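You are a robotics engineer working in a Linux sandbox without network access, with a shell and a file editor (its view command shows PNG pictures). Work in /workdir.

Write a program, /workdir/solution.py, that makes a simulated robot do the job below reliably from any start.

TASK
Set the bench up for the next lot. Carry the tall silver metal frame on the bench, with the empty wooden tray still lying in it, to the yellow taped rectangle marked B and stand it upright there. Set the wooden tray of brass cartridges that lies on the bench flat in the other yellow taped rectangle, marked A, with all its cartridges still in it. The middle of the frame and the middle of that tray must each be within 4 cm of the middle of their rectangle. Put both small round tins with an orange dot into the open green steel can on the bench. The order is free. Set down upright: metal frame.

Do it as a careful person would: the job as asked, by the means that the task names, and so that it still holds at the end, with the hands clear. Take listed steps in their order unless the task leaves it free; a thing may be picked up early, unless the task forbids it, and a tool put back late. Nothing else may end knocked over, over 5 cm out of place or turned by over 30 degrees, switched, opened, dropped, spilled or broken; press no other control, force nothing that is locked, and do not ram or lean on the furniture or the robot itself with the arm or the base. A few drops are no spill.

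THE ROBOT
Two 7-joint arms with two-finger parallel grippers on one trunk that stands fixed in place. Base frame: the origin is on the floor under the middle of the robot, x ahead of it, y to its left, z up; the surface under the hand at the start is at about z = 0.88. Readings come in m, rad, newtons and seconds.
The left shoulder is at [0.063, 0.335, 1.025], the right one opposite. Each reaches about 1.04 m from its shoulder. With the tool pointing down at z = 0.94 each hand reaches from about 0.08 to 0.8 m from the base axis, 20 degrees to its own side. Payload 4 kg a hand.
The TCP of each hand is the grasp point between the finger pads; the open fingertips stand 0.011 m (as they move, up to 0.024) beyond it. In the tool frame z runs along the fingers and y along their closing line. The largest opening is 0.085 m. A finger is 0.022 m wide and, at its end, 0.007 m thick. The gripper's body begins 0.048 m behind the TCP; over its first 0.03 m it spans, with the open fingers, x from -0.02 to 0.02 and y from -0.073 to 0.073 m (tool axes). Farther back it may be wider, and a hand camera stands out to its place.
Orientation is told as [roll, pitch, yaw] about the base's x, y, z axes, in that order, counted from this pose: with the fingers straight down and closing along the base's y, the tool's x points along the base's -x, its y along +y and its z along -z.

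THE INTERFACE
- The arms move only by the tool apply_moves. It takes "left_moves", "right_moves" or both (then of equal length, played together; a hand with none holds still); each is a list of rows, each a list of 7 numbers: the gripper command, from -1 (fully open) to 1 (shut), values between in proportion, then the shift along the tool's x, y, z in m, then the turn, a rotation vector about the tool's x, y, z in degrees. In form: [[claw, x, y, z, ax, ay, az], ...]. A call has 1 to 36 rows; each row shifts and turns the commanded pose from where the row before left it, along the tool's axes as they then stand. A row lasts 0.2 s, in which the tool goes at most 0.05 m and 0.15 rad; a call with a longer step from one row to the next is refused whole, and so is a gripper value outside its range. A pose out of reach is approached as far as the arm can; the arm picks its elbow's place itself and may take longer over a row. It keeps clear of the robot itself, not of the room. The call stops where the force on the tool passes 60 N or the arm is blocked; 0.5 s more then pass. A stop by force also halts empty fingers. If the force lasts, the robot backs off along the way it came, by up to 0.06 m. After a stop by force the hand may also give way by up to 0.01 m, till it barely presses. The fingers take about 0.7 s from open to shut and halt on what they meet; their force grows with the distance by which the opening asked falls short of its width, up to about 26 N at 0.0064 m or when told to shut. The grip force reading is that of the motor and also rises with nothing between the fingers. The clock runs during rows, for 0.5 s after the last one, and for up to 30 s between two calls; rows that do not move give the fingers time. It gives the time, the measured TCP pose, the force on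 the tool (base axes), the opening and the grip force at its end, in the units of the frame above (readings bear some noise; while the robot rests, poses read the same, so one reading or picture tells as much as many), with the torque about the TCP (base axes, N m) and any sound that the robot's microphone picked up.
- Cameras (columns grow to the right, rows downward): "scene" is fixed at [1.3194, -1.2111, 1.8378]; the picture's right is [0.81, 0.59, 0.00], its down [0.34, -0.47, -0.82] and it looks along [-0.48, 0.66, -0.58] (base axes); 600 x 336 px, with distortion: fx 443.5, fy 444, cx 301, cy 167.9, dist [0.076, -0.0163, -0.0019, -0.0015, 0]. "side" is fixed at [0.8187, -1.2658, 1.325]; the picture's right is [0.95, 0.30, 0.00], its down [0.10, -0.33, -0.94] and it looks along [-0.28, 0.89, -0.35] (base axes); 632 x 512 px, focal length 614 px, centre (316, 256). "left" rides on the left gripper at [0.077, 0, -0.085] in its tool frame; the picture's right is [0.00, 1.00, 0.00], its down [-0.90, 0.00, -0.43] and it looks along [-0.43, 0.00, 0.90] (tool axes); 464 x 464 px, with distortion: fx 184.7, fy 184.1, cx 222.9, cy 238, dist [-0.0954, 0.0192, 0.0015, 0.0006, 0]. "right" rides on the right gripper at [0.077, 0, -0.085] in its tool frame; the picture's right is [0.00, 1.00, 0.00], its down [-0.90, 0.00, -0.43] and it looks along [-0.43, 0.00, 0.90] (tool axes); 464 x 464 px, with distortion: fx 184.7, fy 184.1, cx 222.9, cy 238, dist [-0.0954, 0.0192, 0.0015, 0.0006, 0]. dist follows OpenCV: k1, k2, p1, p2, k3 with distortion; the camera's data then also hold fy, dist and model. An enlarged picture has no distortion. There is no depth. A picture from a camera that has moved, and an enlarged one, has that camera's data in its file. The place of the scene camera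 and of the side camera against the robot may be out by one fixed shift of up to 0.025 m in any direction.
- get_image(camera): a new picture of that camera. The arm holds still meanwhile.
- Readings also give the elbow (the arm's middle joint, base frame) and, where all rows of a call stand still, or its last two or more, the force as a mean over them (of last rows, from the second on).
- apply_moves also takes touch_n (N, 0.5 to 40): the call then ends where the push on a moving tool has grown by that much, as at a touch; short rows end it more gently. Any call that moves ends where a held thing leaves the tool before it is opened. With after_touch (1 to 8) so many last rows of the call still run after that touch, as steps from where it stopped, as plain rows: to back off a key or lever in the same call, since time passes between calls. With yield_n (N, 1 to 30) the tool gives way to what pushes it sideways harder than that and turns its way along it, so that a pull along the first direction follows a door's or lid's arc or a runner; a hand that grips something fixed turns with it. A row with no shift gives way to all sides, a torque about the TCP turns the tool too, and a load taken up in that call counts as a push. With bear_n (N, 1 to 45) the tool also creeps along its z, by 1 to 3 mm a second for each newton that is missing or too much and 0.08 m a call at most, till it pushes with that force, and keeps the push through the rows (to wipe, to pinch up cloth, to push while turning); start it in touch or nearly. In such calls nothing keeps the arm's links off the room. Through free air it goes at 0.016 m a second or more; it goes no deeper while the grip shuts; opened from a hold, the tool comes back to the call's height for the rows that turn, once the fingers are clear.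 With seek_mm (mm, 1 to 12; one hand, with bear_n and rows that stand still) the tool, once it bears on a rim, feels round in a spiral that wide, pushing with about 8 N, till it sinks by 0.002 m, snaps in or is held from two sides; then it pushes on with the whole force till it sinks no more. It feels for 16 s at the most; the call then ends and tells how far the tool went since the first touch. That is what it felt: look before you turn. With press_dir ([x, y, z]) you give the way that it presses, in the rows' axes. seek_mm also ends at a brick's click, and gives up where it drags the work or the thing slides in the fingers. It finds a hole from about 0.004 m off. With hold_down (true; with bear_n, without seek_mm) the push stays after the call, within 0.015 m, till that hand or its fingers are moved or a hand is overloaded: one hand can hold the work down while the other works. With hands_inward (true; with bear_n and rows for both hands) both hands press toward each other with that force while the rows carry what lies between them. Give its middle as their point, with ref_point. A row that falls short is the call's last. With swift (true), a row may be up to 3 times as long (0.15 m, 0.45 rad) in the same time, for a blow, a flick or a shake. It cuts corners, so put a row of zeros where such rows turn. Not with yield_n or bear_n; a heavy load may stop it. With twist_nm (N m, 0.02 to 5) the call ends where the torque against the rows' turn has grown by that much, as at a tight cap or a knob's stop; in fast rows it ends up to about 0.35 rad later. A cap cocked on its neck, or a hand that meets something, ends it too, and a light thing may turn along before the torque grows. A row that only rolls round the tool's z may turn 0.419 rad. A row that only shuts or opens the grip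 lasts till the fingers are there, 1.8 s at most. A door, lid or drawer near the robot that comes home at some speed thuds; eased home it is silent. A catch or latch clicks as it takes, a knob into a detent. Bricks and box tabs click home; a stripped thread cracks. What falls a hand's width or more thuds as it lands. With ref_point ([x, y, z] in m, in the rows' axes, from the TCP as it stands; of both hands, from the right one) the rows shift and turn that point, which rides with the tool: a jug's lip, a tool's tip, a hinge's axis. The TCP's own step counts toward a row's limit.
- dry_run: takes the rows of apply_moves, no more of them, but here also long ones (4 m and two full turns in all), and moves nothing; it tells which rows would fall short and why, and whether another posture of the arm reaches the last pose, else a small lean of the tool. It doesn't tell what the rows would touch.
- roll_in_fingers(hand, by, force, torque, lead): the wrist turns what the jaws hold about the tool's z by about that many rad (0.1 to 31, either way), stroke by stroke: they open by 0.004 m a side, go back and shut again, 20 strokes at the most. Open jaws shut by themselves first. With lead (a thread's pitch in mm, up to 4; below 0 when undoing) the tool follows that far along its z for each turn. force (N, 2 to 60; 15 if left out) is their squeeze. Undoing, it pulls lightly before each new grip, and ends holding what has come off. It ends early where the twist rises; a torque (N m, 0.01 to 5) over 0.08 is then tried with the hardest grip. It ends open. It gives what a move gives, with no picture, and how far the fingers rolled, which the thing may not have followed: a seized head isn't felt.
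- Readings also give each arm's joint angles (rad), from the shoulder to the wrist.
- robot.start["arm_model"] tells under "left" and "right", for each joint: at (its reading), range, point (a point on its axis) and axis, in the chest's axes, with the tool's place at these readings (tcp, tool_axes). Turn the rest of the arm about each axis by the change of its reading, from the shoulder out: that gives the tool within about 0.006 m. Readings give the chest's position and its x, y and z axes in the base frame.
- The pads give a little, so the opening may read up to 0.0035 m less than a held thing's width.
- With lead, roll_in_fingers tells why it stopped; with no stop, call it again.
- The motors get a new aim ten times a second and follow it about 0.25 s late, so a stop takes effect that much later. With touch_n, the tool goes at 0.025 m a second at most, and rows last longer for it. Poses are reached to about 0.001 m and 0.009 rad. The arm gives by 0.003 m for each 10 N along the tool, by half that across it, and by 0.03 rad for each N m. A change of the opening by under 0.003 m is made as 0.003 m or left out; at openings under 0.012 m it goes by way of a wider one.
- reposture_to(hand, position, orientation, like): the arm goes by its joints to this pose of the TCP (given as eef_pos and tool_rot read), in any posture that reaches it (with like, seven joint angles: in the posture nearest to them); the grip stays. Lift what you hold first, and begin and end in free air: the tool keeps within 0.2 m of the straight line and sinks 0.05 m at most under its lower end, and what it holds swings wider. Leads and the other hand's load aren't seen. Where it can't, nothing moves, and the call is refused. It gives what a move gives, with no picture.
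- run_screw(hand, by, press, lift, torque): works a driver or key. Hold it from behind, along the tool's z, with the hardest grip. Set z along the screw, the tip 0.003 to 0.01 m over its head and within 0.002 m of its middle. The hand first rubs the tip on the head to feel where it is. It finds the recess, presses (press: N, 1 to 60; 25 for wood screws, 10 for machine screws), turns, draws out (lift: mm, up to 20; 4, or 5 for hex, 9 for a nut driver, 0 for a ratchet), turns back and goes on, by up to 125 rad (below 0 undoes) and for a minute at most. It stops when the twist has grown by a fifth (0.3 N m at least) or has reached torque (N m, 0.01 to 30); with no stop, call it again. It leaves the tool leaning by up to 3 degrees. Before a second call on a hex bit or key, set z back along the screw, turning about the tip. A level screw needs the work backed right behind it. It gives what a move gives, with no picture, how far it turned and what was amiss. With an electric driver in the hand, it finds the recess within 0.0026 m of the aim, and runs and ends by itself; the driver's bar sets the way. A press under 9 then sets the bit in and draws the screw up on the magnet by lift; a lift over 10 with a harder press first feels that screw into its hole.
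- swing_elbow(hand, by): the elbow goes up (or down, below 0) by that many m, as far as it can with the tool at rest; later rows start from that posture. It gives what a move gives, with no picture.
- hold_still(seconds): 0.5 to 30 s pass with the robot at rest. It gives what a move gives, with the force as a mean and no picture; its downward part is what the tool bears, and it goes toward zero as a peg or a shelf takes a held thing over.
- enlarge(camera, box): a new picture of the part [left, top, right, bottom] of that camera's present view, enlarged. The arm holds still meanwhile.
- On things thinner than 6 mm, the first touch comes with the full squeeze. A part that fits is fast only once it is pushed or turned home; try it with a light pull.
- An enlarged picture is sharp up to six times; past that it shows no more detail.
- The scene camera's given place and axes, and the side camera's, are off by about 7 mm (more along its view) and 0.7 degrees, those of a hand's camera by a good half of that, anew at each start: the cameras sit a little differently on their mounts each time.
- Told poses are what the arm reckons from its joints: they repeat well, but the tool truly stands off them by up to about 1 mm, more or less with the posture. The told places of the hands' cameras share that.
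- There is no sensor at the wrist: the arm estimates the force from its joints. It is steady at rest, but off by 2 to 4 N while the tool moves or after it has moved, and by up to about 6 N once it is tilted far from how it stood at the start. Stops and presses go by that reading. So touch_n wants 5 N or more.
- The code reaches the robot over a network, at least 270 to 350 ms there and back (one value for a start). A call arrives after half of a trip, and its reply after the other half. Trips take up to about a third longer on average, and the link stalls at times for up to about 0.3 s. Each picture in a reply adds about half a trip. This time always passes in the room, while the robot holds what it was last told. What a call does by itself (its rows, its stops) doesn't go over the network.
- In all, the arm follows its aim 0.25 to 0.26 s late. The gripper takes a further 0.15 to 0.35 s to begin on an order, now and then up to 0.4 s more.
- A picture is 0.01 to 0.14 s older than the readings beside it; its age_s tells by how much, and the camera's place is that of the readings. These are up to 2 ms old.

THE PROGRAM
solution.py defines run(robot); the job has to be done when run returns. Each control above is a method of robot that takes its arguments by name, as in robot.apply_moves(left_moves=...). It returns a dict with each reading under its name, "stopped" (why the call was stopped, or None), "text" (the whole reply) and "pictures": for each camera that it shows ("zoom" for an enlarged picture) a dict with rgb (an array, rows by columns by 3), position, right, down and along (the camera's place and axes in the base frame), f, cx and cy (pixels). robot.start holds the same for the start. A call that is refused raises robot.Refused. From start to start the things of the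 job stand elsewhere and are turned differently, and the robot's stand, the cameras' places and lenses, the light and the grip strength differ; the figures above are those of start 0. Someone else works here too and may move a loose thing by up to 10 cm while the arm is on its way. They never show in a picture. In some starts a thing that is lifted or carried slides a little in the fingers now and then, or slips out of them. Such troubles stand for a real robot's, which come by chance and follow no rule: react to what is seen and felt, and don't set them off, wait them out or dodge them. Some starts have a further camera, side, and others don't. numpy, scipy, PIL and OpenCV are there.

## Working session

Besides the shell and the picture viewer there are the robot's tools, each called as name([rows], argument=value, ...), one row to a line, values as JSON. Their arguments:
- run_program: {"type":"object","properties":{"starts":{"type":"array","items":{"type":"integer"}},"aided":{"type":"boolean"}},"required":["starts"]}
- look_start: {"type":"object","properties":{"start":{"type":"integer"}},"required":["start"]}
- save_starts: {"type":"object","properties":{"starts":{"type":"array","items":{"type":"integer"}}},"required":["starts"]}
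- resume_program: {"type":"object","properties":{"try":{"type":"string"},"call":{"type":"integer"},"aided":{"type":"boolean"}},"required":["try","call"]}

Start 0 reads:
t: 0.0
left_eef_pos: [0.3576, 0.1162, 1.2539]
left_tool_rot: [0.0, 0.0, 0.0]
left_contact_force: [0.0, 0.0, 0.0]
left_moment: [0.0, 0.0, 0.0]
left_gripper_width: 0.0852
left_finger_force: 0.0
left_joint angles: [0.497, 0.194, -0.173, 0.97, 0.035, 1.981, 2.489]
left_elbow: [0.1331, 0.297, 1.4381]
right_eef_pos: [0.3483, -0.1426, 1.2541]
right_tool_rot: [0.0, 0.0, 0.0]
right_contact_force: [0.0, 0.0, 0.0]
right_moment: [0.0, 0.0, 0.0]
right_gripper_width: 0.0852
right_finger_force: 0.0
right_joint angles: [0.52, 0.131, -0.066, 1.044, 0.009, 1.967, 2.559]
right_elbow: [0.1099, -0.3079, 1.4421]
chest position: [0.0, -0.0001, 1.0249]
chest axes: [[1.0, -0.0002, 0.0], [0.0002, 1.0, 0.0], [0.0, 0.0, 1.0]]
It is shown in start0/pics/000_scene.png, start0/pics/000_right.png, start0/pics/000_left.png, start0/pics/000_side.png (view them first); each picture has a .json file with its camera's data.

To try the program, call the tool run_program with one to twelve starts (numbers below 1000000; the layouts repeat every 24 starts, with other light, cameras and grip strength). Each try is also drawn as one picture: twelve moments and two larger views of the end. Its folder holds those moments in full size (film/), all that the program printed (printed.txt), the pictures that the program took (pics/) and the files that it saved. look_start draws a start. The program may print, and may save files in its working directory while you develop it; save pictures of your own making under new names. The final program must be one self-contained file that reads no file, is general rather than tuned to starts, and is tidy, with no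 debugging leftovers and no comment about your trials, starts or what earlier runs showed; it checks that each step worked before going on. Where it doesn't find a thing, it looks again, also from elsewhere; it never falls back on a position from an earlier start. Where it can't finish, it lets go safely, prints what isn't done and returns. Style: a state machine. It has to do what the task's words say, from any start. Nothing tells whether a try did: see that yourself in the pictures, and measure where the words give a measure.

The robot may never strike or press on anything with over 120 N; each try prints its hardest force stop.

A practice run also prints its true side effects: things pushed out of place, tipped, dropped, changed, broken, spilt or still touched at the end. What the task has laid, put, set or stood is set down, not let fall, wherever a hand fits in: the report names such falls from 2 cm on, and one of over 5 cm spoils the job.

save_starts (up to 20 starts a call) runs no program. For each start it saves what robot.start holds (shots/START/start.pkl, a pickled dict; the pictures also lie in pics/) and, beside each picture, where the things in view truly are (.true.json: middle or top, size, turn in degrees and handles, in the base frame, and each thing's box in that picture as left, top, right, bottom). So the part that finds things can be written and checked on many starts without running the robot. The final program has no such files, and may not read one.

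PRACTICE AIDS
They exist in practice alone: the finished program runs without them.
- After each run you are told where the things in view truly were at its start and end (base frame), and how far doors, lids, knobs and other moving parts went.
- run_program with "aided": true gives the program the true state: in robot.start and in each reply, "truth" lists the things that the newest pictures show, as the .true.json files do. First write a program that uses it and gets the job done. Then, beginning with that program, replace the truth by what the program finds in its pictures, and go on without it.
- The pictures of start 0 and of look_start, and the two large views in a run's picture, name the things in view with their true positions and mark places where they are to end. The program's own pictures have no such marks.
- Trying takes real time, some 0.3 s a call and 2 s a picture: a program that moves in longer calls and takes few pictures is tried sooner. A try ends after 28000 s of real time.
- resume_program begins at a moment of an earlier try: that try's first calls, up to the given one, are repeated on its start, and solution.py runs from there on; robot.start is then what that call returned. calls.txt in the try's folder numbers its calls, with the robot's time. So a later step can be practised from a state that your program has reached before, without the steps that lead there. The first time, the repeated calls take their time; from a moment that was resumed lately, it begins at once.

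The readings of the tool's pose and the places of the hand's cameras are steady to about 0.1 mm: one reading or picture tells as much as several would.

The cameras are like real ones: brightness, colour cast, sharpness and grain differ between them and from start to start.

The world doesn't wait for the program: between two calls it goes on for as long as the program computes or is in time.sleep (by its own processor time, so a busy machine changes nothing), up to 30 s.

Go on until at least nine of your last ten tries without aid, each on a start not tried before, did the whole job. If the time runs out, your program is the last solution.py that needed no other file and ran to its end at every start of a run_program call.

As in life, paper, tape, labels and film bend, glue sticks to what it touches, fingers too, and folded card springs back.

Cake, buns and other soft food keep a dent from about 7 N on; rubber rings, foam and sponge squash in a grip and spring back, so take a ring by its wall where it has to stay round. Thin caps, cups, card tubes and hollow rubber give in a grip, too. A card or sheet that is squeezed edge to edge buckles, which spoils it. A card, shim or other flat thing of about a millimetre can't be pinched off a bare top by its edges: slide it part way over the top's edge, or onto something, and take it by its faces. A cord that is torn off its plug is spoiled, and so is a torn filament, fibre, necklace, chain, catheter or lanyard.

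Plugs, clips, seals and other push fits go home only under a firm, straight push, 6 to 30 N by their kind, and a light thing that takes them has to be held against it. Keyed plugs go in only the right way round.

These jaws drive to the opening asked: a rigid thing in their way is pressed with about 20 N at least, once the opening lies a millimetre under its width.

```bash
cd /workdir; ls -laR . | head -50; for f in start0/pics/*.json; do echo $f; cat $f; echo; done; nproc; free -g; python3 -c "import cv2, scipy, numpy; print(cv2.__version__, scipy.__version__, numpy.__version__)"; pip list 2>/dev/null
```

```text
.:
total 16
drwxr-xr-x  4 agent agent 4096 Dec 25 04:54 .
drwxr-xr-x 22 root  root  4096 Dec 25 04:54 ..
drwxr-xr-x  2 agent agent 4096 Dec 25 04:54 pics
drwxr-xr-x  3 agent agent 4096 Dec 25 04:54 start0

./pics:
total 8
drwxr-xr-x 2 agent agent 4096 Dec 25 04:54 .
drwxr-xr-x 4 agent agent 4096 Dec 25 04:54 ..

./start0:
total 12
drwxr-xr-x 3 agent agent 4096 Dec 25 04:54 .
drwxr-xr-x 4 agent agent 4096 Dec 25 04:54 ..
drwxr-xr-x 2 agent agent 4096 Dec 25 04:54 pics

./start0/pics:
total 1248
drwxr-xr-x 2 agent agent   4096 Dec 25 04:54 .
drwxr-xr-x 3 agent agent   4096 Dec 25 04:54 ..
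-rw-r--r-- 1 agent agent    273 Jan  1  1970 000_left.json
-rw-r--r-- 1 agent agent 293447 Jan  1  1970 000_left.png
-rw-r--r-- 1 agent agent    275 Jan  1  1970 000_right.json
-rw-r--r-- 1 agent agent 285870 Jan  1  1970 000_right.png
-rw-r--r-- 1 agent agent    276 Jan  1  1970 000_scene.json
-rw-r--r-- 1 agent agent 256954 Jan  1  1970 000_scene.png
-rw-r--r-- 1 agent agent    197 Jan  1  1970 000_side.json
-rw-r--r-- 1 agent agent 410896 Jan  1  1970 000_side.png
start0/pics/000_left.json
{"position": [0.2802, 0.1156, 1.3381], "right": [0.0001, 1.0, 0.0003], "down": [0.9025, -0.0003, 0.4306], "along": [0.4306, 0.0001, -0.9025], "f": 184.7, "cx": 222.9, "cy": 238.0, "fy": 184.1, "dist": [-0.0954, 0.0192, 0.0015, 0.0006, 0], "model": "radial", "age_s": 0.034}
start0/pics/000_right.json
{"position": [0.2715, -0.1422, 1.3393], "right": [-0.0002, 1.0, 0.0007], "down": [0.9025, -0.0001, 0.4306], "along": [0.4306, 0.0007, -0.9025], "f": 184.7, "cx": 222.9, "cy": 238.0, "fy": 184.1, "dist": [-0.0954, 0.0192, 0.0015, 0.0006, 0], "model": "radial", "age_s": 0.039}
start0/pics/000_scene.json
{"position": [1.3194, -1.2111, 1.8378], "right": [0.8062, 0.5916, 0.0], "down": [0.3412, -0.465, -0.8169], "along": [-0.4833, 0.6586, -0.5767], "f": 443.5, "cx": 301.0, "cy": 167.9, "fy": 444.0, "dist": [0.076, -0.0163, -0.0019, -0.0015, 0], "model": "radial", "age_s": 0.113}
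start0/pics/000_side.json
{"position": [0.8187, -1.2658, 1.325], "right": [0.9539, 0.3002, 0.0], "down": [0.1041, -0.3309, -0.9379], "along": [-0.2815, 0.8946, -0.3469], "f": 614.3, "cx": 316.0, "cy": 256.0, "age_s": 0.092}
2
               total        used        free      shared  buff/cache   available
Mem:               3           0           3           0           0           3
Swap:              0           0           0
4.12.0 1.16.1 2.3.5
```

View /workdir/start0/pics/000_scene.png

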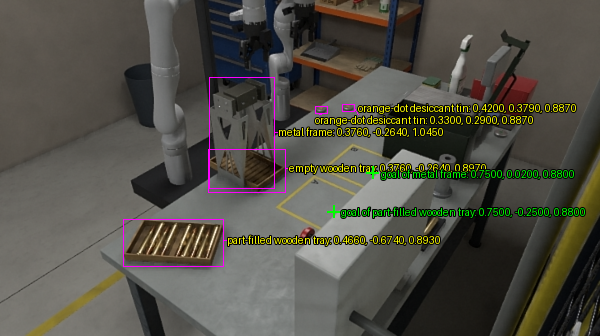

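View /workdir/start0/pics/000_side.png

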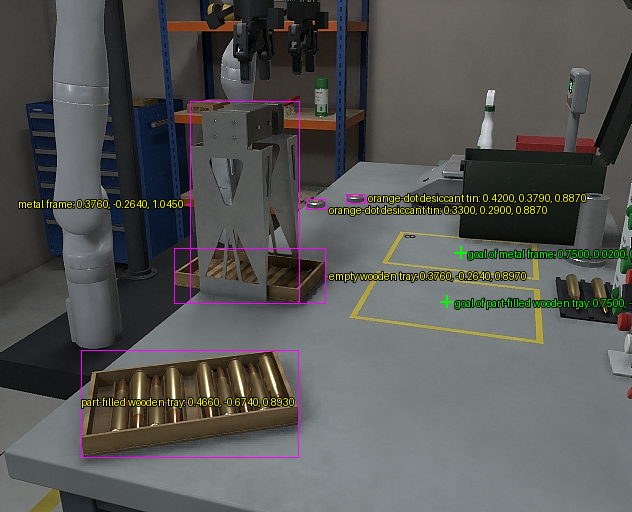

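View /workdir/start0/pics/000_left.png

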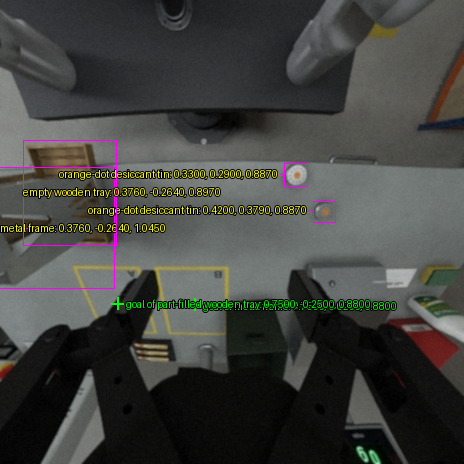

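View /workdir/start0/pics/000_right.png

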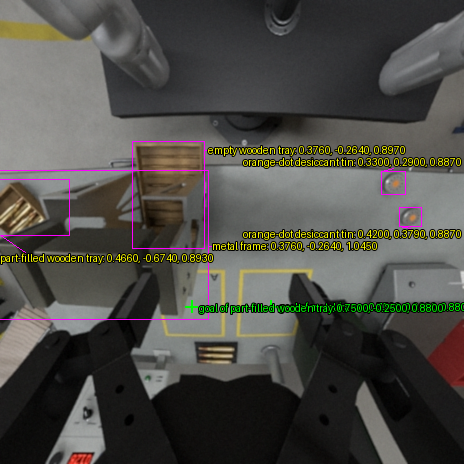

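save_starts(starts=[0,1,2,3,4,5,6,7,8,9,10,11,12,13,14,15,16,17,18,19])

```text
shots/0: start.pkl, pics/000_scene.true.json, pics/000_right.true.json, pics/000_left.true.json, pics/000_side.true.json
shots/1: start.pkl, pics/000_scene.true.json, pics/000_right.true.json, pics/000_left.true.json, pics/000_side.true.json
shots/2: start.pkl, pics/000_scene.true.json, pics/000_right.true.json, pics/000_left.true.json, pics/000_side.true.json
shots/3: start.pkl, pics/000_scene.true.json, pics/000_right.true.json, pics/000_left.true.json, pics/000_side.true.json
shots/4: start.pkl, pics/000_scene.true.json, pics/000_right.true.json, pics/000_left.true.json, pics/000_side.true.json
shots/5: start.pkl, pics/000_scene.true.json, pics/000_right.true.json, pics/000_left.true.json, pics/000_side.true.json
shots/6: start.pkl, pics/000_scene.true.json, pics/000_right.true.json, pics/000_left.true.json, pics/000_side.true.json
shots/7: start.pkl, pics/000_scene.true.json, pics/000_right.true.json, pics/000_left.true.json, pics/000_side.true.json
shots/8: start.pkl, pics/000_scene.true.json, pics/000_right.true.json, pics/000_left.true.json, pics/000_side.true.json
shots/9: start.pkl, pics/000_scene.true.json, pics/000_right.true.json, pics/000_left.true.json, pics/000_side.true.json
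shots/10: start.pkl, pics/000_scene.true.json, pics/000_right.true.json, pics/000_left.true.json, pics/000_side.true.json
shots/11: start.pkl, pics/000_scene.true.json, pics/000_right.true.json, pics/000_left.true.json, pics/000_side.true.json
shots/12: start.pkl, pics/000_scene.true.json, pics/000_right.true.json, pics/000_left.true.json, pics/000_side.true.json
shots/13: start.pkl, pics/000_scene.true.json, pics/000_right.true.json, pics/000_left.true.json, pics/000_side.true.json
shots/14: start.pkl, pics/000_scene.true.json, pics/000_right.true.json, pics/000_left.true.json, pics/000_side.true.json
shots/15: start.pkl, pics/000_scene.true.json, pics/000_right.true.json, pics/000_left.true.json, pics/000_side.true.json
shots/16: start.pkl, pics/000_scene.true.json, pics/000_right.true.json, pics/000_left.true.json, pics/000_side.true.json
shots/17: start.pkl, pics/000_scene.true.json, pics/000_right.true.json, pics/000_left.true.json, pics/000_side.true.json
shots/18: start.pkl, pics/000_scene.true.json, pics/000_right.true.json, pics/000_left.true.json, pics/000_side.true.json
shots/19: start.pkl, pics/000_scene.true.json, pics/000_right.true.json, pics/000_left.true.json, pics/000_side.true.json
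```

```bash
cd /workdir; ls; ls shots/0 shots/0/pics; cat shots/0/pics/*scene*.true.json
```

```text
pics
shots
start0
shots/0:
pics
start.pkl

shots/0/pics:
000_left.json
000_left.png
000_left.true.json
000_right.json
000_right.png
000_right.true.json
000_scene.json
000_scene.png
000_scene.true.json
000_side.json
000_side.png
000_side.true.json
{"time_s": 0.0, "things": [{"name": "metal frame", "centre": [0.376, -0.264, 1.045], "size": [0.164, 0.132, 0.33], "yaw": 88.0, "tilt": 0, "foot_top_z": [0.88, 1.21], "box": [209, 77, 274, 188]}, {"name": "taped spot B", "top": [0.75, 0.02, 0.88], "size": [0.2, 0.29], "yaw": -90.0}, {"name": "part-filled wooden tray", "centre": [0.466, -0.674, 0.893], "size": [0.146, 0.25, 0.027], "yaw": 122.0, "tilt": 0, "foot_top_z": [0.88, 0.907], "box": [123, 219, 223, 266]}, {"name": "taped spot A", "top": [0.75, -0.25, 0.88], "size": [0.2, 0.29], "yaw": -90.0}, {"name": "orange-dot desiccant tin", "centre": [0.42, 0.379, 0.887], "size": [0.052, 0.052, 0.014], "yaw": 87.0, "tilt": 0, "foot_top_z": [0.88, 0.894], "box": [342, 104, 354, 111]}, {"name": "orange-dot desiccant tin", "centre": [0.33, 0.29, 0.887], "size": [0.052, 0.052, 0.014], "yaw": 123.0, "tilt": 0, "foot_top_z": [0.88, 0.894], "box": [315, 106, 327, 113]}, {"name": "empty wooden tray", "centre": [0.376, -0.264, 0.897], "size": [0.146, 0.25, 0.027], "yaw": 88.0, "tilt": 0, "foot_top_z": [0.884, 0.911], "box": [208, 149, 285, 192]}]}
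```

save_starts(starts=[20,21,22,23,24,25,26,27,28,29,30,31])

```text
shots/20: start.pkl, pics/000_scene.true.json, pics/000_right.true.json, pics/000_left.true.json, pics/000_side.true.json
shots/21: start.pkl, pics/000_scene.true.json, pics/000_right.true.json, pics/000_left.true.json, pics/000_side.true.json
shots/22: start.pkl, pics/000_scene.true.json, pics/000_right.true.json, pics/000_left.true.json, pics/000_side.true.json
shots/23: start.pkl, pics/000_scene.true.json, pics/000_right.true.json, pics/000_left.true.json, pics/000_side.true.json
shots/24: start.pkl, pics/000_scene.true.json, pics/000_right.true.json, pics/000_left.true.json, pics/000_side.true.json
shots/25: start.pkl, pics/000_scene.true.json, pics/000_right.true.json, pics/000_left.true.json, pics/000_side.true.json
shots/26: start.pkl, pics/000_scene.true.json, pics/000_right.true.json, pics/000_left.true.json, pics/000_side.true.json
shots/27: start.pkl, pics/000_scene.true.json, pics/000_right.true.json, pics/000_left.true.json, pics/000_side.true.json
shots/28: start.pkl, pics/000_scene.true.json, pics/000_right.true.json, pics/000_left.true.json, pics/000_side.true.json
shots/29: start.pkl, pics/000_scene.true.json, pics/000_right.true.json, pics/000_left.true.json, pics/000_side.true.json
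shots/30: start.pkl, pics/000_scene.true.json, pics/000_right.true.json, pics/000_left.true.json, pics/000_side.true.json
shots/31: start.pkl, pics/000_scene.true.json, pics/000_right.true.json, pics/000_left.true.json, pics/000_side.true.json
```

```bash
cd /workdir; cat > /tmp/a.py <<'E'
import pickle, json, glob, numpy as np
s=pickle.load(open('shots/0/start.pkl','rb'))
for k,v in s.items():
    if k=='pictures':
        for c,p in v.items(): print(c,{a:(b if a!='rgb' else b.shape) for a,b in p.items()})
    else: print(k,repr(v))
for i in range(32):
    s=pickle.load(open(f'shots/{i}/start.pkl','rb'))
    th={}
    for f in glob.glob(f'shots/{i}/pics/*.true.json'):
        for t in json.load(open(f))['things']:
            th[(t['name'],tuple(t.get('centre',t.get('top'))))]=t
    print(i,list(s['pictures']), s['left_eef_pos'], s['right_eef_pos'], s['chest position'] if 'chest position' in s else '')
    for k,t in sorted(th.items()): print('    ',k,t['size'],t['yaw'])
E
python3 /tmp/a.py
```

```text
stopped None
text 't: 0.0\nleft_eef_pos: [0.3576, 0.1162, 1.2539]\nleft_tool_rot: [0.0, 0.0, 0.0]\nleft_contact_force: [0.0, 0.0, 0.0]\nleft_moment: [0.0, 0.0, 0.0]\nleft_gripper_width: 0.0852\nleft_finger_force: 0.0\nleft_joint angles: [0.497, 0.194, -0.173, 0.97, 0.035, 1.981, 2.489]\nleft_elbow: [0.1331, 0.297, 1.4381]\nright_eef_pos: [0.3483, -0.1426, 1.2541]\nright_tool_rot: [0.0, 0.0, 0.0]\nright_contact_force: [0.0, 0.0, 0.0]\nright_moment: [0.0, 0.0, 0.0]\nright_gripper_width: 0.0852\nright_finger_force: 0.0\nright_joint angles: [0.52, 0.131, -0.066, 1.044, 0.009, 1.967, 2.559]\nright_elbow: [0.1099, -0.3079, 1.4421]\nchest position: [0.0, -0.0001, 1.0249]\nchest axes: [[1.0, -0.0002, 0.0], [0.0002, 1.0, 0.0], [0.0, 0.0, 1.0]]'
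t 0.0
left_eef_pos [0.3576, 0.1162, 1.2539]
left_tool_rot [0.0, 0.0, 0.0]
left_contact_force [0.0, 0.0, 0.0]
left_moment [0.0, 0.0, 0.0]
left_gripper_width 0.0852
left_finger_force 0.0
left_joint angles [0.497, 0.194, -0.173, 0.97, 0.035, 1.981, 2.489]
left_elbow [0.1331, 0.297, 1.4381]
right_eef_pos [0.3483, -0.1426, 1.2541]
right_tool_rot [0.0, 0.0, 0.0]
right_contact_force [0.0, 0.0, 0.0]
right_moment [0.0, 0.0, 0.0]
right_gripper_width 0.0852
right_finger_force 0.0
right_joint angles [0.52, 0.131, -0.066, 1.044, 0.009, 1.967, 2.559]
right_elbow [0.1099, -0.3079, 1.4421]
chest position [0.0, -0.0001, 1.0249]
chest axes [[1.0, -0.0002, 0.0], [0.0002, 1.0, 0.0], [0.0, 0.0, 1.0]]
scene {'position': array([ 1.3194, -1.2111,  1.8378]), 'right': array([0.8062, 0.5916, 0.    ]), 'down': array([ 0.3412, -0.465 , -0.8169]), 'along': array([-0.4833,  0.6586, -0.5767]), 'f': 443.5, 'cx': 301.0, 'cy': 167.9, 'fy': 444.0, 'dist': array([ 0.076 , -0.0163, -0.0019, -0.0015,  0.    ]), 'model': 'radial', 'age_s': 0.113, 'rgb': (336, 600, 3)}
right {'position': array([ 0.2715, -0.1422,  1.3393]), 'right': array([-2.e-04,  1.e+00,  7.e-04]), 'down': array([ 9.025e-01, -1.000e-04,  4.306e-01]), 'along': array([ 4.306e-01,  7.000e-04, -9.025e-01]), 'f': 184.7, 'cx': 222.9, 'cy': 238.0, 'fy': 184.1, 'dist': array([-0.0954,  0.0192,  0.0015,  0.0006,  0.    ]), 'model': 'radial', 'age_s': 0.039, 'rgb': (464, 464, 3)}
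left {'position': array([0.2802, 0.1156, 1.3381]), 'right': array([1.e-04, 1.e+00, 3.e-04]), 'down': array([ 9.025e-01, -3.000e-04,  4.306e-01]), 'along': array([ 4.306e-01,  1.000e-04, -9.025e-01]), 'f': 184.7, 'cx': 222.9, 'cy': 238.0, 'fy': 184.1, 'dist': array([-0.0954,  0.0192,  0.0015,  0.0006,  0.    ]), 'model': 'radial', 'age_s': 0.034, 'rgb': (464, 464, 3)}
side {'position': array([ 0.8187, -1.2658,  1.325 ]), 'right': array([0.9539, 0.3002, 0.    ]), 'down': array([ 0.1041, -0.3309, -0.9379]), 'along': array([-0.2815,  0.8946, -0.3469]), 'f': 614.3, 'cx': 316.0, 'cy': 256.0, 'age_s': 0.092, 'rgb': (512, 632, 3)}
arm_model {'left': {'at': [0.49829, 0.19373, -0.17191, 0.9697, 0.0356, 1.98095, 2.48936], 'range': [[-3.05433, 3.05433], [-2.19911, 2.19911], [-3.05433, 3.05433], [0.03491, 2.53073], [-3.05433, 3.05433], [-2.04204, 2.04204], [-3.05433, 3.05433]], 'point': [[0.06, 0.33, -0.1284], [0.0626, 0.3347, 0.0], [0.1012, 0.321, 0.2064], [0.1328, 0.2966, 0.4131], [0.2808, 0.1755, 0.4964], [0.3578, 0.1163, 0.5386], [0.3577, 0.1162, 0.3712]], 'axis': [[0.0, 0.0, -1.0], [0.4779, 0.8784, 0.0], [0.1691, -0.092, 0.9813], [0.6184, 0.7852, -0.0329], [0.7286, -0.5571, 0.3986], [0.6075, 0.7943, -0.0003], [-0.0003, -0.0001, -1.0]], 'slides': [False, False, False, False, False, False, False], 'tcp': [0.3576, 0.1162, 0.2291], 'tool_axes': [[-1.0, 0.0006, 0.0003], [0.0006, 1.0, -0.0001], [-0.0003, -0.0001, -1.0]]}, 'right': {'at': [0.51993, 0.13055, -0.06562, 1.04441, 0.00873, 1.96681, 2.55953], 'range': [[-3.05433, 3.05433], [-2.19911, 2.19911], [-3.05433, 3.05433], [0.03491, 2.53073], [-3.05433, 3.05433], [-2.04204, 2.04204], [-3.05433, 3.05433]], 'point': [[0.06, -0.33, -0.1284], [0.0627, -0.3347, 0.0], [0.0896, -0.3266, 0.2086], [0.1098, -0.3077, 0.4172], [0.267, -0.1967, 0.4977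], [0.3486, -0.1429, 0.5386], [0.3485, -0.1427, 0.3711]], 'axis': [[0.0, 0.0, 1.0], [-0.4969, 0.8678, 0.0], [-0.113, -0.0647, -0.9915], [-0.5522, 0.8336, 0.0085], [-0.7709, -0.5067, -0.3859], [-0.5494, 0.8355, 0.0004], [0.0002, -0.0004, 1.0]], 'slides': [False, False, False, False, False, False, False], 'tcp': [0.3484, -0.1426, 0.2291], 'tool_axes': [[-1.0, 0.0005, 0.0002], [0.0005, 1.0, 0.0004], [-0.0002, 0.0004, -1.0]]}}
0 ['scene', 'right', 'left', 'side'] [0.3576, 0.1162, 1.2539] [0.3483, -0.1426, 1.2541] [0.0, -0.0001, 1.0249]
     ('empty wooden tray', (0.376, -0.264, 0.897)) [0.146, 0.25, 0.027] 88.0
     ('metal frame', (0.376, -0.264, 1.045)) [0.164, 0.132, 0.33] 88.0
     ('orange-dot desiccant tin', (0.33, 0.29, 0.887)) [0.052, 0.052, 0.014] 123.0
     ('orange-dot desiccant tin', (0.42, 0.379, 0.887)) [0.052, 0.052, 0.014] 87.0
     ('part-filled wooden tray', (0.466, -0.674, 0.893)) [0.146, 0.25, 0.027] 122.0
     ('taped spot A', (0.75, -0.25, 0.88)) [0.2, 0.29] -90.0
     ('taped spot B', (0.75, 0.02, 0.88)) [0.2, 0.29] -90.0
1 ['scene', 'right', 'left', 'side'] [0.3199, 0.1983, 1.2529] [0.3514, -0.135, 1.253] [-0.0, 0.0, 1.0247]
     ('empty wooden tray', (0.515, 0.041, 0.897)) [0.146, 0.25, 0.027] 30.0
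     ('lot 2208 steel can', (0.8, 0.31, 0.883)) [0.15, 0.29] 90.0
     ('metal frame', (0.515, 0.041, 1.045)) [0.164, 0.132, 0.33] 30.0
     ('orange-dot desiccant tin', (0.476, 0.313, 0.887)) [0.052, 0.052, 0.014] 11.0
     ('orange-dot desiccant tin', (0.555, 0.503, 0.887)) [0.052, 0.052, 0.014] 153.0
     ('part-filled wooden tray', (0.643, -0.529, 0.893)) [0.146, 0.25, 0.027] -147.0
     ('taped spot A', (0.8, -0.2, 0.88)) [0.2, 0.29] -90.0
     ('taped spot B', (0.8, 0.07, 0.88)) [0.2, 0.29] -90.0
2 ['scene', 'right', 'left', 'side'] [0.3368, 0.1684, 1.2534] [0.3536, -0.129, 1.2527] [-0.0001, -0.0002, 1.0248]
     ('brass cartridge', (0.337, -0.357, 0.893)) [0.02, 0.02, 0.136] -50.0
     ('brass cartridge', (0.35, -0.374, 0.893)) [0.02, 0.02, 0.136] -50.0
     ('empty wooden tray', (0.422, 0.072, 0.897)) [0.146, 0.25, 0.027] 53.0
     ('metal frame', (0.422, 0.072, 1.045)) [0.164, 0.132, 0.33] 53.0
     ('orange-dot desiccant tin', (0.325, 0.344, 0.887)) [0.052, 0.052, 0.014] 74.0
     ('orange-dot desiccant tin', (0.374, 0.261, 0.887)) [0.052, 0.052, 0.014] -60.0
     ('part-filled wooden tray', (0.402, -0.443, 0.893)) [0.146, 0.25, 0.027] -143.0
     ('taped spot A', (0.75, -0.2, 0.88)) [0.2, 0.29] -90.0
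     ('taped spot B', (0.75, 0.07, 0.88)) [0.2, 0.29] -90.0
3 ['scene', 'right', 'left', 'side'] [0.3229, 0.1936, 1.2531] [0.3483, -0.1422, 1.2531] [-0.0001, -0.0001, 1.0248]
     ('brass cartridge', (0.452, -0.308, 0.893)) [0.02, 0.02, 0.136] -80.0
     ('brass cartridge', (0.455, -0.329, 0.893)) [0.02, 0.02, 0.136] -80.0
     ('brass cartridge', (0.458, -0.351, 0.893)) [0.02, 0.02, 0.136] -80.0
     ('brass cartridge', (0.461, -0.372, 0.893)) [0.02, 0.02, 0.136] -80.0
     ('empty wooden tray', (0.543, 0.007, 0.897)) [0.146, 0.25, 0.027] 71.0
     ('lot 2208 steel can', (0.8, 0.26, 0.883)) [0.15, 0.29] 90.0
     ('metal frame', (0.543, 0.007, 1.045)) [0.164, 0.132, 0.33] 71.0
     ('orange-dot desiccant tin', (0.408, 0.352, 0.887)) [0.052, 0.052, 0.014] 129.0
     ('orange-dot desiccant tin', (0.561, 0.449, 0.887)) [0.052, 0.052, 0.014] 72.0
     ('part-filled wooden tray', (0.466, -0.415, 0.893)) [0.146, 0.25, 0.027] -173.0
     ('taped spot A', (0.8, -0.25, 0.88)) [0.2, 0.29] -90.0
     ('taped spot B', (0.8, 0.02, 0.88)) [0.2, 0.29] -90.0
4 ['scene', 'right', 'left', 'side'] [0.3404, 0.1604, 1.253] [0.3402, -0.1608, 1.2528] [0.0, -0.0, 1.0247]
     ('empty wooden tray', (0.524, 0.021, 0.897)) [0.146, 0.25, 0.027] -96.0
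     ('lot 2208 steel can', (0.8, 0.31, 0.883)) [0.15, 0.29] 90.0
     ('metal frame', (0.524, 0.021, 1.045)) [0.164, 0.132, 0.33] -96.0
     ('orange-dot desiccant tin', (0.496, 0.243, 0.887)) [0.052, 0.052, 0.014] -124.0
     ('orange-dot desiccant tin', (0.522, 0.411, 0.887)) [0.052, 0.052, 0.014] -111.0
     ('part-filled wooden tray', (0.615, -0.627, 0.893)) [0.146, 0.25, 0.027] -83.0
     ('taped spot A', (0.8, -0.2, 0.88)) [0.2, 0.29] -90.0
     ('taped spot B', (0.8, 0.07, 0.88)) [0.2, 0.29] -90.0
5 ['scene', 'right', 'left', 'side'] [0.3349, 0.1704, 1.2526] [0.3644, -0.0935, 1.2526] [-0.0001, 0.0001, 1.0248]
     ('empty wooden tray', (0.429, 0.056, 0.897)) [0.146, 0.25, 0.027] -134.0
     ('lot 2208 steel can', (0.75, 0.31, 0.883)) [0.15, 0.29] 90.0
     ('metal frame', (0.429, 0.056, 1.045)) [0.164, 0.132, 0.33] -134.0
     ('orange-dot desiccant tin', (0.367, 0.292, 0.887)) [0.052, 0.052, 0.014] 107.0
     ('orange-dot desiccant tin', (0.494, 0.405, 0.887)) [0.052, 0.052, 0.014] -12.0
     ('part-filled wooden tray', (0.524, -0.532, 0.893)) [0.146, 0.25, 0.027] -110.0
     ('taped spot A', (0.75, -0.2, 0.88)) [0.2, 0.29] -90.0
     ('taped spot B', (0.75, 0.07, 0.88)) [0.2, 0.29] -90.0
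6 ['scene', 'right', 'left', 'side'] [0.3307, 0.1796, 1.2539] [0.3592, -0.1103, 1.2539] [-0.0, 0.0, 1.0247]
     ('empty wooden tray', (0.495, 0.044, 0.897)) [0.146, 0.25, 0.027] -16.0
     ('metal frame', (0.495, 0.044, 1.045)) [0.164, 0.132, 0.33] -16.0
     ('orange-dot desiccant tin', (0.495, 0.272, 0.887)) [0.052, 0.052, 0.014] -47.0
     ('orange-dot desiccant tin', (0.508, 0.467, 0.887)) [0.052, 0.052, 0.014] 0.0
     ('part-filled wooden tray', (0.593, -0.445, 0.893)) [0.146, 0.25, 0.027] -108.0
     ('taped spot A', (0.8, -0.15, 0.88)) [0.2, 0.29] -90.0
     ('taped spot B', (0.8, 0.12, 0.88)) [0.2, 0.29] -90.0
7 ['scene', 'right', 'left', 'side'] [0.322, 0.1951, 1.2537] [0.3626, -0.0994, 1.2539] [-0.0001, 0.0001, 1.0248]
     ('brass cartridge', (0.379, -0.332, 0.893)) [0.02, 0.02, 0.136] -77.0
     ('brass cartridge', (0.382, -0.353, 0.893)) [0.02, 0.02, 0.136] -77.0Traceback (most recent call last):
  File "/tmp/a.py", line 14, in <module>
    for k,t in sorted(th.items()): print('    ',k,t['size'],t['yaw'])
                                                  ~^^^^^^^^
KeyError: 'size'
```

```bash
cd /workdir; cat > /tmp/a.py <<'E'
import pickle, json, glob, numpy as np
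for i in range(32):
    s=pickle.load(open(f'shots/{i}/start.pkl','rb'))
    th={}
    for f in glob.glob(f'shots/{i}/pics/*.true.json'):
        for t in json.load(open(f))['things']:
            th[(t['name'],tuple(t.get('centre',t.get('top',[]))))]=t
    print(i,len(s['pictures']), s['pictures']['scene']['position'], s['pictures']['scene']['rgb'].shape,s['pictures']['scene']['f'], s['pictures']['left']['f'],s['pictures']['left']['rgb'].shape)
    o=''
    for k,t in sorted(th.items()):
        if 'cartr' in k[0] or 'empty' in k[0]: continue
        o+=f" {k[0].split()[-1]}{k[1][:2]} {t.get('yaw')};"
        if 'size' not in t: print(t)
    print('   ',o)
E
python3 /tmp/a.py
```

```text
0 4 [ 1.3194 -1.2111  1.8378] (336, 600, 3) 443.5 184.7 (464, 464, 3)
     frame(0.376, -0.264) 88.0; tin(0.33, 0.29) 123.0; tin(0.42, 0.379) 87.0; tray(0.466, -0.674) 122.0; A(0.75, -0.25) -90.0; B(0.75, 0.02) -90.0;
1 4 [1.2002 0.4504 1.8042] (336, 600, 3) 343.1 184.7 (464, 464, 3)
     can(0.8, 0.31) 90.0; frame(0.515, 0.041) 30.0; tin(0.476, 0.313) 11.0; tin(0.555, 0.503) 153.0; tray(0.643, -0.529) -147.0; A(0.8, -0.2) -90.0; B(0.8, 0.07) -90.0;
2 4 [0.6617 0.7213 1.6376] (336, 600, 3) 338.4 184.7 (464, 464, 3)
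     frame(0.422, 0.072) 53.0; tin(0.325, 0.344) 74.0; tin(0.374, 0.261) -60.0; tray(0.402, -0.443) -143.0; A(0.75, -0.2) -90.0; B(0.75, 0.07) -90.0;
3 4 [ 1.213  -0.1113  1.7907] (336, 600, 3) 314.3 184.7 (464, 464, 3)
     can(0.8, 0.26) 90.0; frame(0.543, 0.007) 71.0; tin(0.408, 0.352) 129.0; tin(0.561, 0.449) 72.0; tray(0.466, -0.415) -173.0; A(0.8, -0.25) -90.0; B(0.8, 0.02) -90.0;
4 4 [1.1989 0.0781 1.9119] (336, 600, 3) 335.9 184.7 (464, 464, 3)
     can(0.8, 0.31) 90.0; frame(0.524, 0.021) -96.0; tin(0.496, 0.243) -124.0; tin(0.522, 0.411) -111.0; tray(0.615, -0.627) -83.0; A(0.8, -0.2) -90.0; B(0.8, 0.07) -90.0;
5 4 [1.0549 0.5588 1.6151] (336, 600, 3) 326.1 184.7 (464, 464, 3)
     can(0.75, 0.31) 90.0; frame(0.429, 0.056) -134.0; tin(0.367, 0.292) 107.0; tin(0.494, 0.405) -12.0; tray(0.524, -0.532) -110.0; A(0.75, -0.2) -90.0; B(0.75, 0.07) -90.0;
6 4 [0.489  0.8609 2.0835] (336, 600, 3) 439.7 184.7 (464, 464, 3)
     frame(0.495, 0.044) -16.0; tin(0.495, 0.272) -47.0; tin(0.508, 0.467) 0.0; tray(0.593, -0.445) -108.0; A(0.8, -0.15) -90.0; B(0.8, 0.12) -90.0;
7 4 [ 0.7987 -0.6646  1.8262] (336, 600, 3) 290.6 184.7 (464, 464, 3)
{'name': 'can latch', 'centre': [0.597, 0.308, 1.372], 'handles': [[0.626, 0.308, 1.389]], 'moves': 'turns', 'axis': [-0.01, -1.0, 0.0], 'pivot': [0.556, 0.308, 1.358], 'now': -0.0, 'shut_open': [0.0, 70.0]}
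{'name': 'can lid', 'centre': [0.589, 0.308, 1.209], 'handles': [[0.57, 0.308, 1.208]], 'moves': 'turns', 'axis': [-0.01, -1.0, 0.0], 'pivot': [0.628, 0.308, 1.061], 'now': 103.0, 'shut_open': [0.0, 103.0], 'box': [234, 328, 398, 486]}
     latch(0.597, 0.308) None; lid(0.589, 0.308) None; frame(0.408, 0.055) 10.0; tin(0.446, 0.456) 36.0; tin(0.471, 0.345) 64.0; tray(0.398, -0.438) -170.0; A(0.75, -0.2) -90.0; B(0.75, 0.07) -90.0;
8 4 [ 1.1995 -0.6743  2.1087] (336, 600, 3) 407.2 184.7 (464, 464, 3)
     frame(0.424, -0.213) 4.0; tin(0.462, 0.108) -155.0; tin(0.61, 0.1) 46.0; tray(0.556, -0.474) 34.0; A(0.8, -0.2) -90.0; B(0.8, 0.07) -90.0;
9 4 [ 0.8506 -0.7278  1.8281] (336, 600, 3) 305.3 184.7 (464, 464, 3)
     frame(0.403, -0.196) 36.0; tin(0.377, 0.362) 69.0; tin(0.401, 0.065) -149.0; tray(0.416, -0.465) 133.0; A(0.75, -0.2) -90.0; B(0.75, 0.07) -90.0;
10 4 [ 0.9234 -1.2003  1.7881] (336, 600, 3) 431.6 184.7 (464, 464, 3)
{'name': 'can latch', 'centre': [0.64, 0.261, 1.372], 'handles': [[0.669, 0.262, 1.389]], 'moves': 'turns', 'axis': [0.03, -1.0, 0.0], 'pivot': [0.599, 0.26, 1.358], 'now': -0.0, 'shut_open': [0.0, 70.0]}
{'name': 'can lid', 'centre': [0.632, 0.261, 1.209], 'handles': [[0.613, 0.261, 1.208]], 'moves': 'turns', 'axis': [0.03, -1.0, 0.0], 'pivot': [0.671, 0.262, 1.061], 'now': 103.0, 'shut_open': [0.0, 103.0], 'box': [242, 330, 408, 487]}
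     latch(0.64, 0.261) None; lid(0.632, 0.261) None; frame(0.494, -0.187) -72.0; tin(0.428, 0.491) -164.0; tin(0.494, 0.134) 151.0; tray(0.559, -0.465) 74.0; A(0.8, -0.2) -90.0; B(0.8, 0.07) -90.0;
11 4 [0.8351 0.7108 1.6802] (336, 600, 3) 330.8 184.7 (464, 464, 3)
     frame(0.533, 0.038) -28.0; tin(0.481, 0.178) 3.0; tin(0.534, 0.415) -152.0; tray(0.704, -0.395) 87.0; A(0.8, -0.15) -90.0; B(0.8, 0.12) -90.0;
12 4 [1.0706 0.5579 1.802 ] (336, 600, 3) 345.3 184.7 (464, 464, 3)
     can(0.85, 0.31) 90.0; frame(0.537, -0.095) -54.0; tin(0.445, 0.448) 133.0; tin(0.622, 0.419) 116.0; tray(0.664, -0.56) 117.0; A(0.85, -0.2) -90.0; B(0.85, 0.07) -90.0;
13 4 [ 1.1182 -0.4343  1.8354] (336, 600, 3) 303.3 184.7 (464, 464, 3)
     frame(0.425, 0.117) -133.0; tin(0.4, 0.416) 106.0; tin(0.486, 0.594) -3.0; tray(0.59, -0.437) 180.0; A(0.8, -0.15) -90.0; B(0.8, 0.12) -90.0;
14 4 [0.7073 0.8282 1.6816] (336, 600, 3) 346.6 184.7 (464, 464, 3)
     frame(0.448, -0.08) 164.0; tin(0.433, 0.493) -113.0; tin(0.434, 0.213) 178.0; tray(0.666, -0.47) 59.0; A(0.8, -0.15) -90.0; B(0.8, 0.12) -90.0;
15 4 [1.0618 0.279  1.7596] (336, 600, 3) 281.0 184.7 (464, 464, 3)
     frame(0.402, -0.192) -37.0; tin(0.337, 0.012) -34.0; tin(0.478, 0.136) -87.0; tray(0.465, -0.504) -121.0; A(0.75, -0.25) -90.0; B(0.75, 0.02) -90.0;
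16 4 [1.278  0.1804 1.8387] (336, 600, 3) 388.3 184.7 (464, 464, 3)
{'name': 'can latch', 'centre': [0.556, 0.256, 1.372], 'handles': [[0.585, 0.26, 1.389]], 'moves': 'turns', 'axis': [0.12, -0.99, 0.0], 'pivot': [0.516, 0.251, 1.358], 'now': -0.0, 'shut_open': [0.0, 70.0]}
{'name': 'can lid', 'centre': [0.548, 0.255, 1.209], 'handles': [[0.529, 0.253, 1.208]], 'moves': 'turns', 'axis': [0.12, -0.99, 0.0], 'pivot': [0.587, 0.26, 1.061], 'now': 103.0, 'shut_open': [0.0, 103.0], 'box': [235, 308, 403, 486]}
     latch(0.556, 0.256) None; lid(0.548, 0.255) None; can(0.737, 0.279) -83.0; frame(0.455, -0.157) 84.0; tin(0.48, 0.164) -131.0; tin(0.547, 0.484) -110.0; tray(0.467, -0.571) 158.0; A(0.8, -0.2) -90.0; B(0.8, 0.07) -90.0;
17 4 [0.6981 0.6154 1.8346] (336, 600, 3) 375.1 184.7 (464, 464, 3)
     can(0.808, 0.264) 88.0; frame(0.441, -0.105) 1.0; tin(0.472, 0.408) -1.0; tin(0.475, 0.09) 129.0; tray(0.419, -0.582) -91.0; A(0.75, -0.2) -90.0; B(0.75, 0.07) -90.0;
18 4 [0.4961 0.6239 1.854 ] (336, 600, 3) 308.8 184.7 (464, 464, 3)
     can(0.85, 0.31) 90.0; frame(0.627, 0.074) -175.0; tin(0.466, 0.059) 166.0; tin(0.603, 0.456) 94.0; tray(0.716, -0.564) -5.0; A(0.85, -0.2) -90.0; B(0.85, 0.07) -90.0;
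19 4 [1.3529 1.1775 1.9325] (336, 600, 3) 443.5 184.7 (464, 464, 3)
{'name': 'can latch', 'centre': [0.668, 0.303, 1.372], 'handles': [[0.698, 0.3, 1.389]], 'moves': 'turns', 'axis': [-0.09, -1.0, 0.0], 'pivot': [0.628, 0.307, 1.358], 'now': -0.0, 'shut_open': [0.0, 70.0]}
{'name': 'can lid', 'centre': [0.66, 0.304, 1.209], 'handles': [[0.642, 0.306, 1.208]], 'moves': 'turns', 'axis': [-0.09, -1.0, 0.0], 'pivot': [0.7, 0.3, 1.061], 'now': 103.0, 'shut_open': [0.0, 103.0], 'box': [251, 337, 409, 487]}
     latch(0.668, 0.303) None; lid(0.66, 0.304) None; frame(0.49, -0.019) -134.0; tin(0.476, 0.182) 29.0; tin(0.524, 0.283) 178.0; tray(0.594, -0.608) -100.0; A(0.8, -0.2) -90.0; B(0.8, 0.07) -90.0;
20 4 [ 0.763  -1.2358  2.0222] (336, 600, 3) 374.7 184.7 (464, 464, 3)
     frame(0.641, 0.088) 9.0; tin(0.445, 0.003) -118.0; tin(0.512, 0.37) -127.0; tray(0.706, -0.588) -166.0; A(0.85, -0.2) -90.0; B(0.85, 0.07) -90.0;
21 4 [ 0.78   -0.826   1.6687] (336, 600, 3) 294.7 184.7 (464, 464, 3)
     frame(0.44, -0.225) 116.0; tin(0.518, 0.105) 155.0; tin(0.574, 0.188) 3.0; tray(0.762, -0.412) -92.0; A(0.8, -0.2) -90.0; B(0.8, 0.07) -90.0;
22 4 [0.6404 0.8118 1.7217] (336, 600, 3) 316.4 184.7 (464, 464, 3)
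     frame(0.458, 0.061) 68.0; tin(0.501, 0.546) 148.0; tin(0.562, 0.238) 90.0; tray(0.537, -0.315) -29.0; A(0.8, -0.2) -90.0; B(0.8, 0.07) -90.0;
23 4 [0.7149 0.5673 1.9086] (336, 600, 3) 372.6 184.7 (464, 464, 3)
     can(0.849, 0.278) 89.0; frame(0.519, -0.111) 174.0; tin(0.367, 0.378) -21.0; tin(0.482, 0.166) 61.0; tray(0.569, -0.568) 91.0; A(0.75, -0.2) -90.0; B(0.75, 0.07) -90.0;
24 4 [ 1.0533 -0.8884  1.8224] (336, 600, 3) 305.2 184.7 (464, 464, 3)
     frame(0.376, -0.264) 88.0; tin(0.33, 0.29) 123.0; tin(0.42, 0.379) 87.0; tray(0.466, -0.674) 122.0; A(0.75, -0.25) -90.0; B(0.75, 0.02) -90.0;
25 4 [ 1.1316 -0.389   1.9582] (336, 600, 3) 310.9 184.7 (464, 464, 3)
     frame(0.515, 0.041) 30.0; tin(0.476, 0.313) 11.0; tin(0.555, 0.503) 153.0; tray(0.643, -0.529) -147.0; A(0.8, -0.2) -90.0; B(0.8, 0.07) -90.0;
26 4 [ 1.2242 -0.3208  1.7317] (336, 600, 3) 370.1 184.7 (464, 464, 3)
     frame(0.422, 0.072) 53.0; tin(0.325, 0.344) 74.0; tin(0.374, 0.261) -60.0; tray(0.402, -0.443) -143.0; A(0.75, -0.2) -90.0; B(0.75, 0.07) -90.0;
27 4 [ 1.1934 -0.0587  1.8124] (336, 600, 3) 324.4 184.7 (464, 464, 3)
     can(0.8, 0.26) 90.0; frame(0.543, 0.007) 71.0; tin(0.408, 0.352) 129.0; tin(0.561, 0.449) 72.0; tray(0.466, -0.415) -173.0; A(0.8, -0.25) -90.0; B(0.8, 0.02) -90.0;
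28 4 [0.9061 0.4217 1.9144] (336, 600, 3) 319.5 184.7 (464, 464, 3)
     can(0.8, 0.31) 90.0; frame(0.524, 0.021) -96.0; tin(0.496, 0.243) -124.0; tin(0.522, 0.411) -111.0; tray(0.615, -0.627) -83.0; A(0.8, -0.2) -90.0; B(0.8, 0.07) -90.0;
29 4 [0.5424 0.642  1.7665] (336, 600, 3) 348.4 184.7 (464, 464, 3)
     can(0.75, 0.31) 90.0; frame(0.429, 0.056) -134.0; tin(0.367, 0.292) 107.0; tin(0.494, 0.405) -12.0; tray(0.524, -0.532) -110.0; A(0.75, -0.2) -90.0; B(0.75, 0.07) -90.0;
30 4 [0.7432 1.0477 1.8711] (336, 600, 3) 443.5 184.7 (464, 464, 3)
     frame(0.495, 0.044) -16.0; tin(0.495, 0.272) -47.0; tin(0.508, 0.467) 0.0; tray(0.593, -0.445) -108.0; A(0.8, -0.15) -90.0; B(0.8, 0.12) -90.0;
31 4 [ 0.7651 -0.8227  1.6704] (336, 600, 3) 301.9 184.7 (464, 464, 3)
{'name': 'can latch', 'centre': [0.597, 0.308, 1.372], 'handles': [[0.626, 0.308, 1.389]], 'moves': 'turns', 'axis': [-0.01, -1.0, 0.0], 'pivot': [0.556, 0.308, 1.358], 'now': -0.0, 'shut_open': [0.0, 70.0]}
{'name': 'can lid', 'centre': [0.589, 0.308, 1.209], 'handles': [[0.57, 0.308, 1.208]], 'moves': 'turns', 'axis': [-0.01, -1.0, 0.0], 'pivot': [0.628, 0.308, 1.061], 'now': 103.0, 'shut_open': [0.0, 103.0], 'box': [235, 326, 397, 478]}
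     latch(0.597, 0.308) None; lid(0.589, 0.308) None; frame(0.408, 0.055) 10.0; tin(0.446, 0.456) 36.0; tin(0.471, 0.345) 64.0; tray(0.398, -0.438) -170.0; A(0.75, -0.2) -90.0; B(0.75, 0.07) -90.0;
```

```bash
cd /workdir; mkdir -p v; cat > /tmp/m.py <<'E'
import sys, cv2, numpy as np
cam=sys.argv[1]; ids=eval(sys.argv[2]); cols=int(sys.argv[3])
ims=[cv2.imread(f'shots/{i}/pics/000_{cam}.png') for i in ids]
h=max(i.shape[0] for i in ims); w=max(i.shape[1] for i in ims)
rows=(len(ims)+cols-1)//cols
M=np.zeros((rows*h,cols*w,3),np.uint8)
for k,(i,im) in enumerate(zip(ids,ims)):
    cv2.putText(im,str(i),(5,20),0,0.7,(0,255,255),2)
    M[k//cols*h:k//cols*h+im.shape[0],k%cols*w:k%cols*w+im.shape[1]]=im
cv2.imwrite(sys.argv[4],M)
E
python3 /tmp/m.py scene "range(12)" 3 v/m_scene.png; python3 /tmp/m.py right "range(12)" 4 v/m_right.png; python3 /tmp/m.py left "range(12)" 4 v/m_left.png;  python3 /tmp/m.py side "range(9)" 3 v/m_side.png
```

```text
(no output)
```

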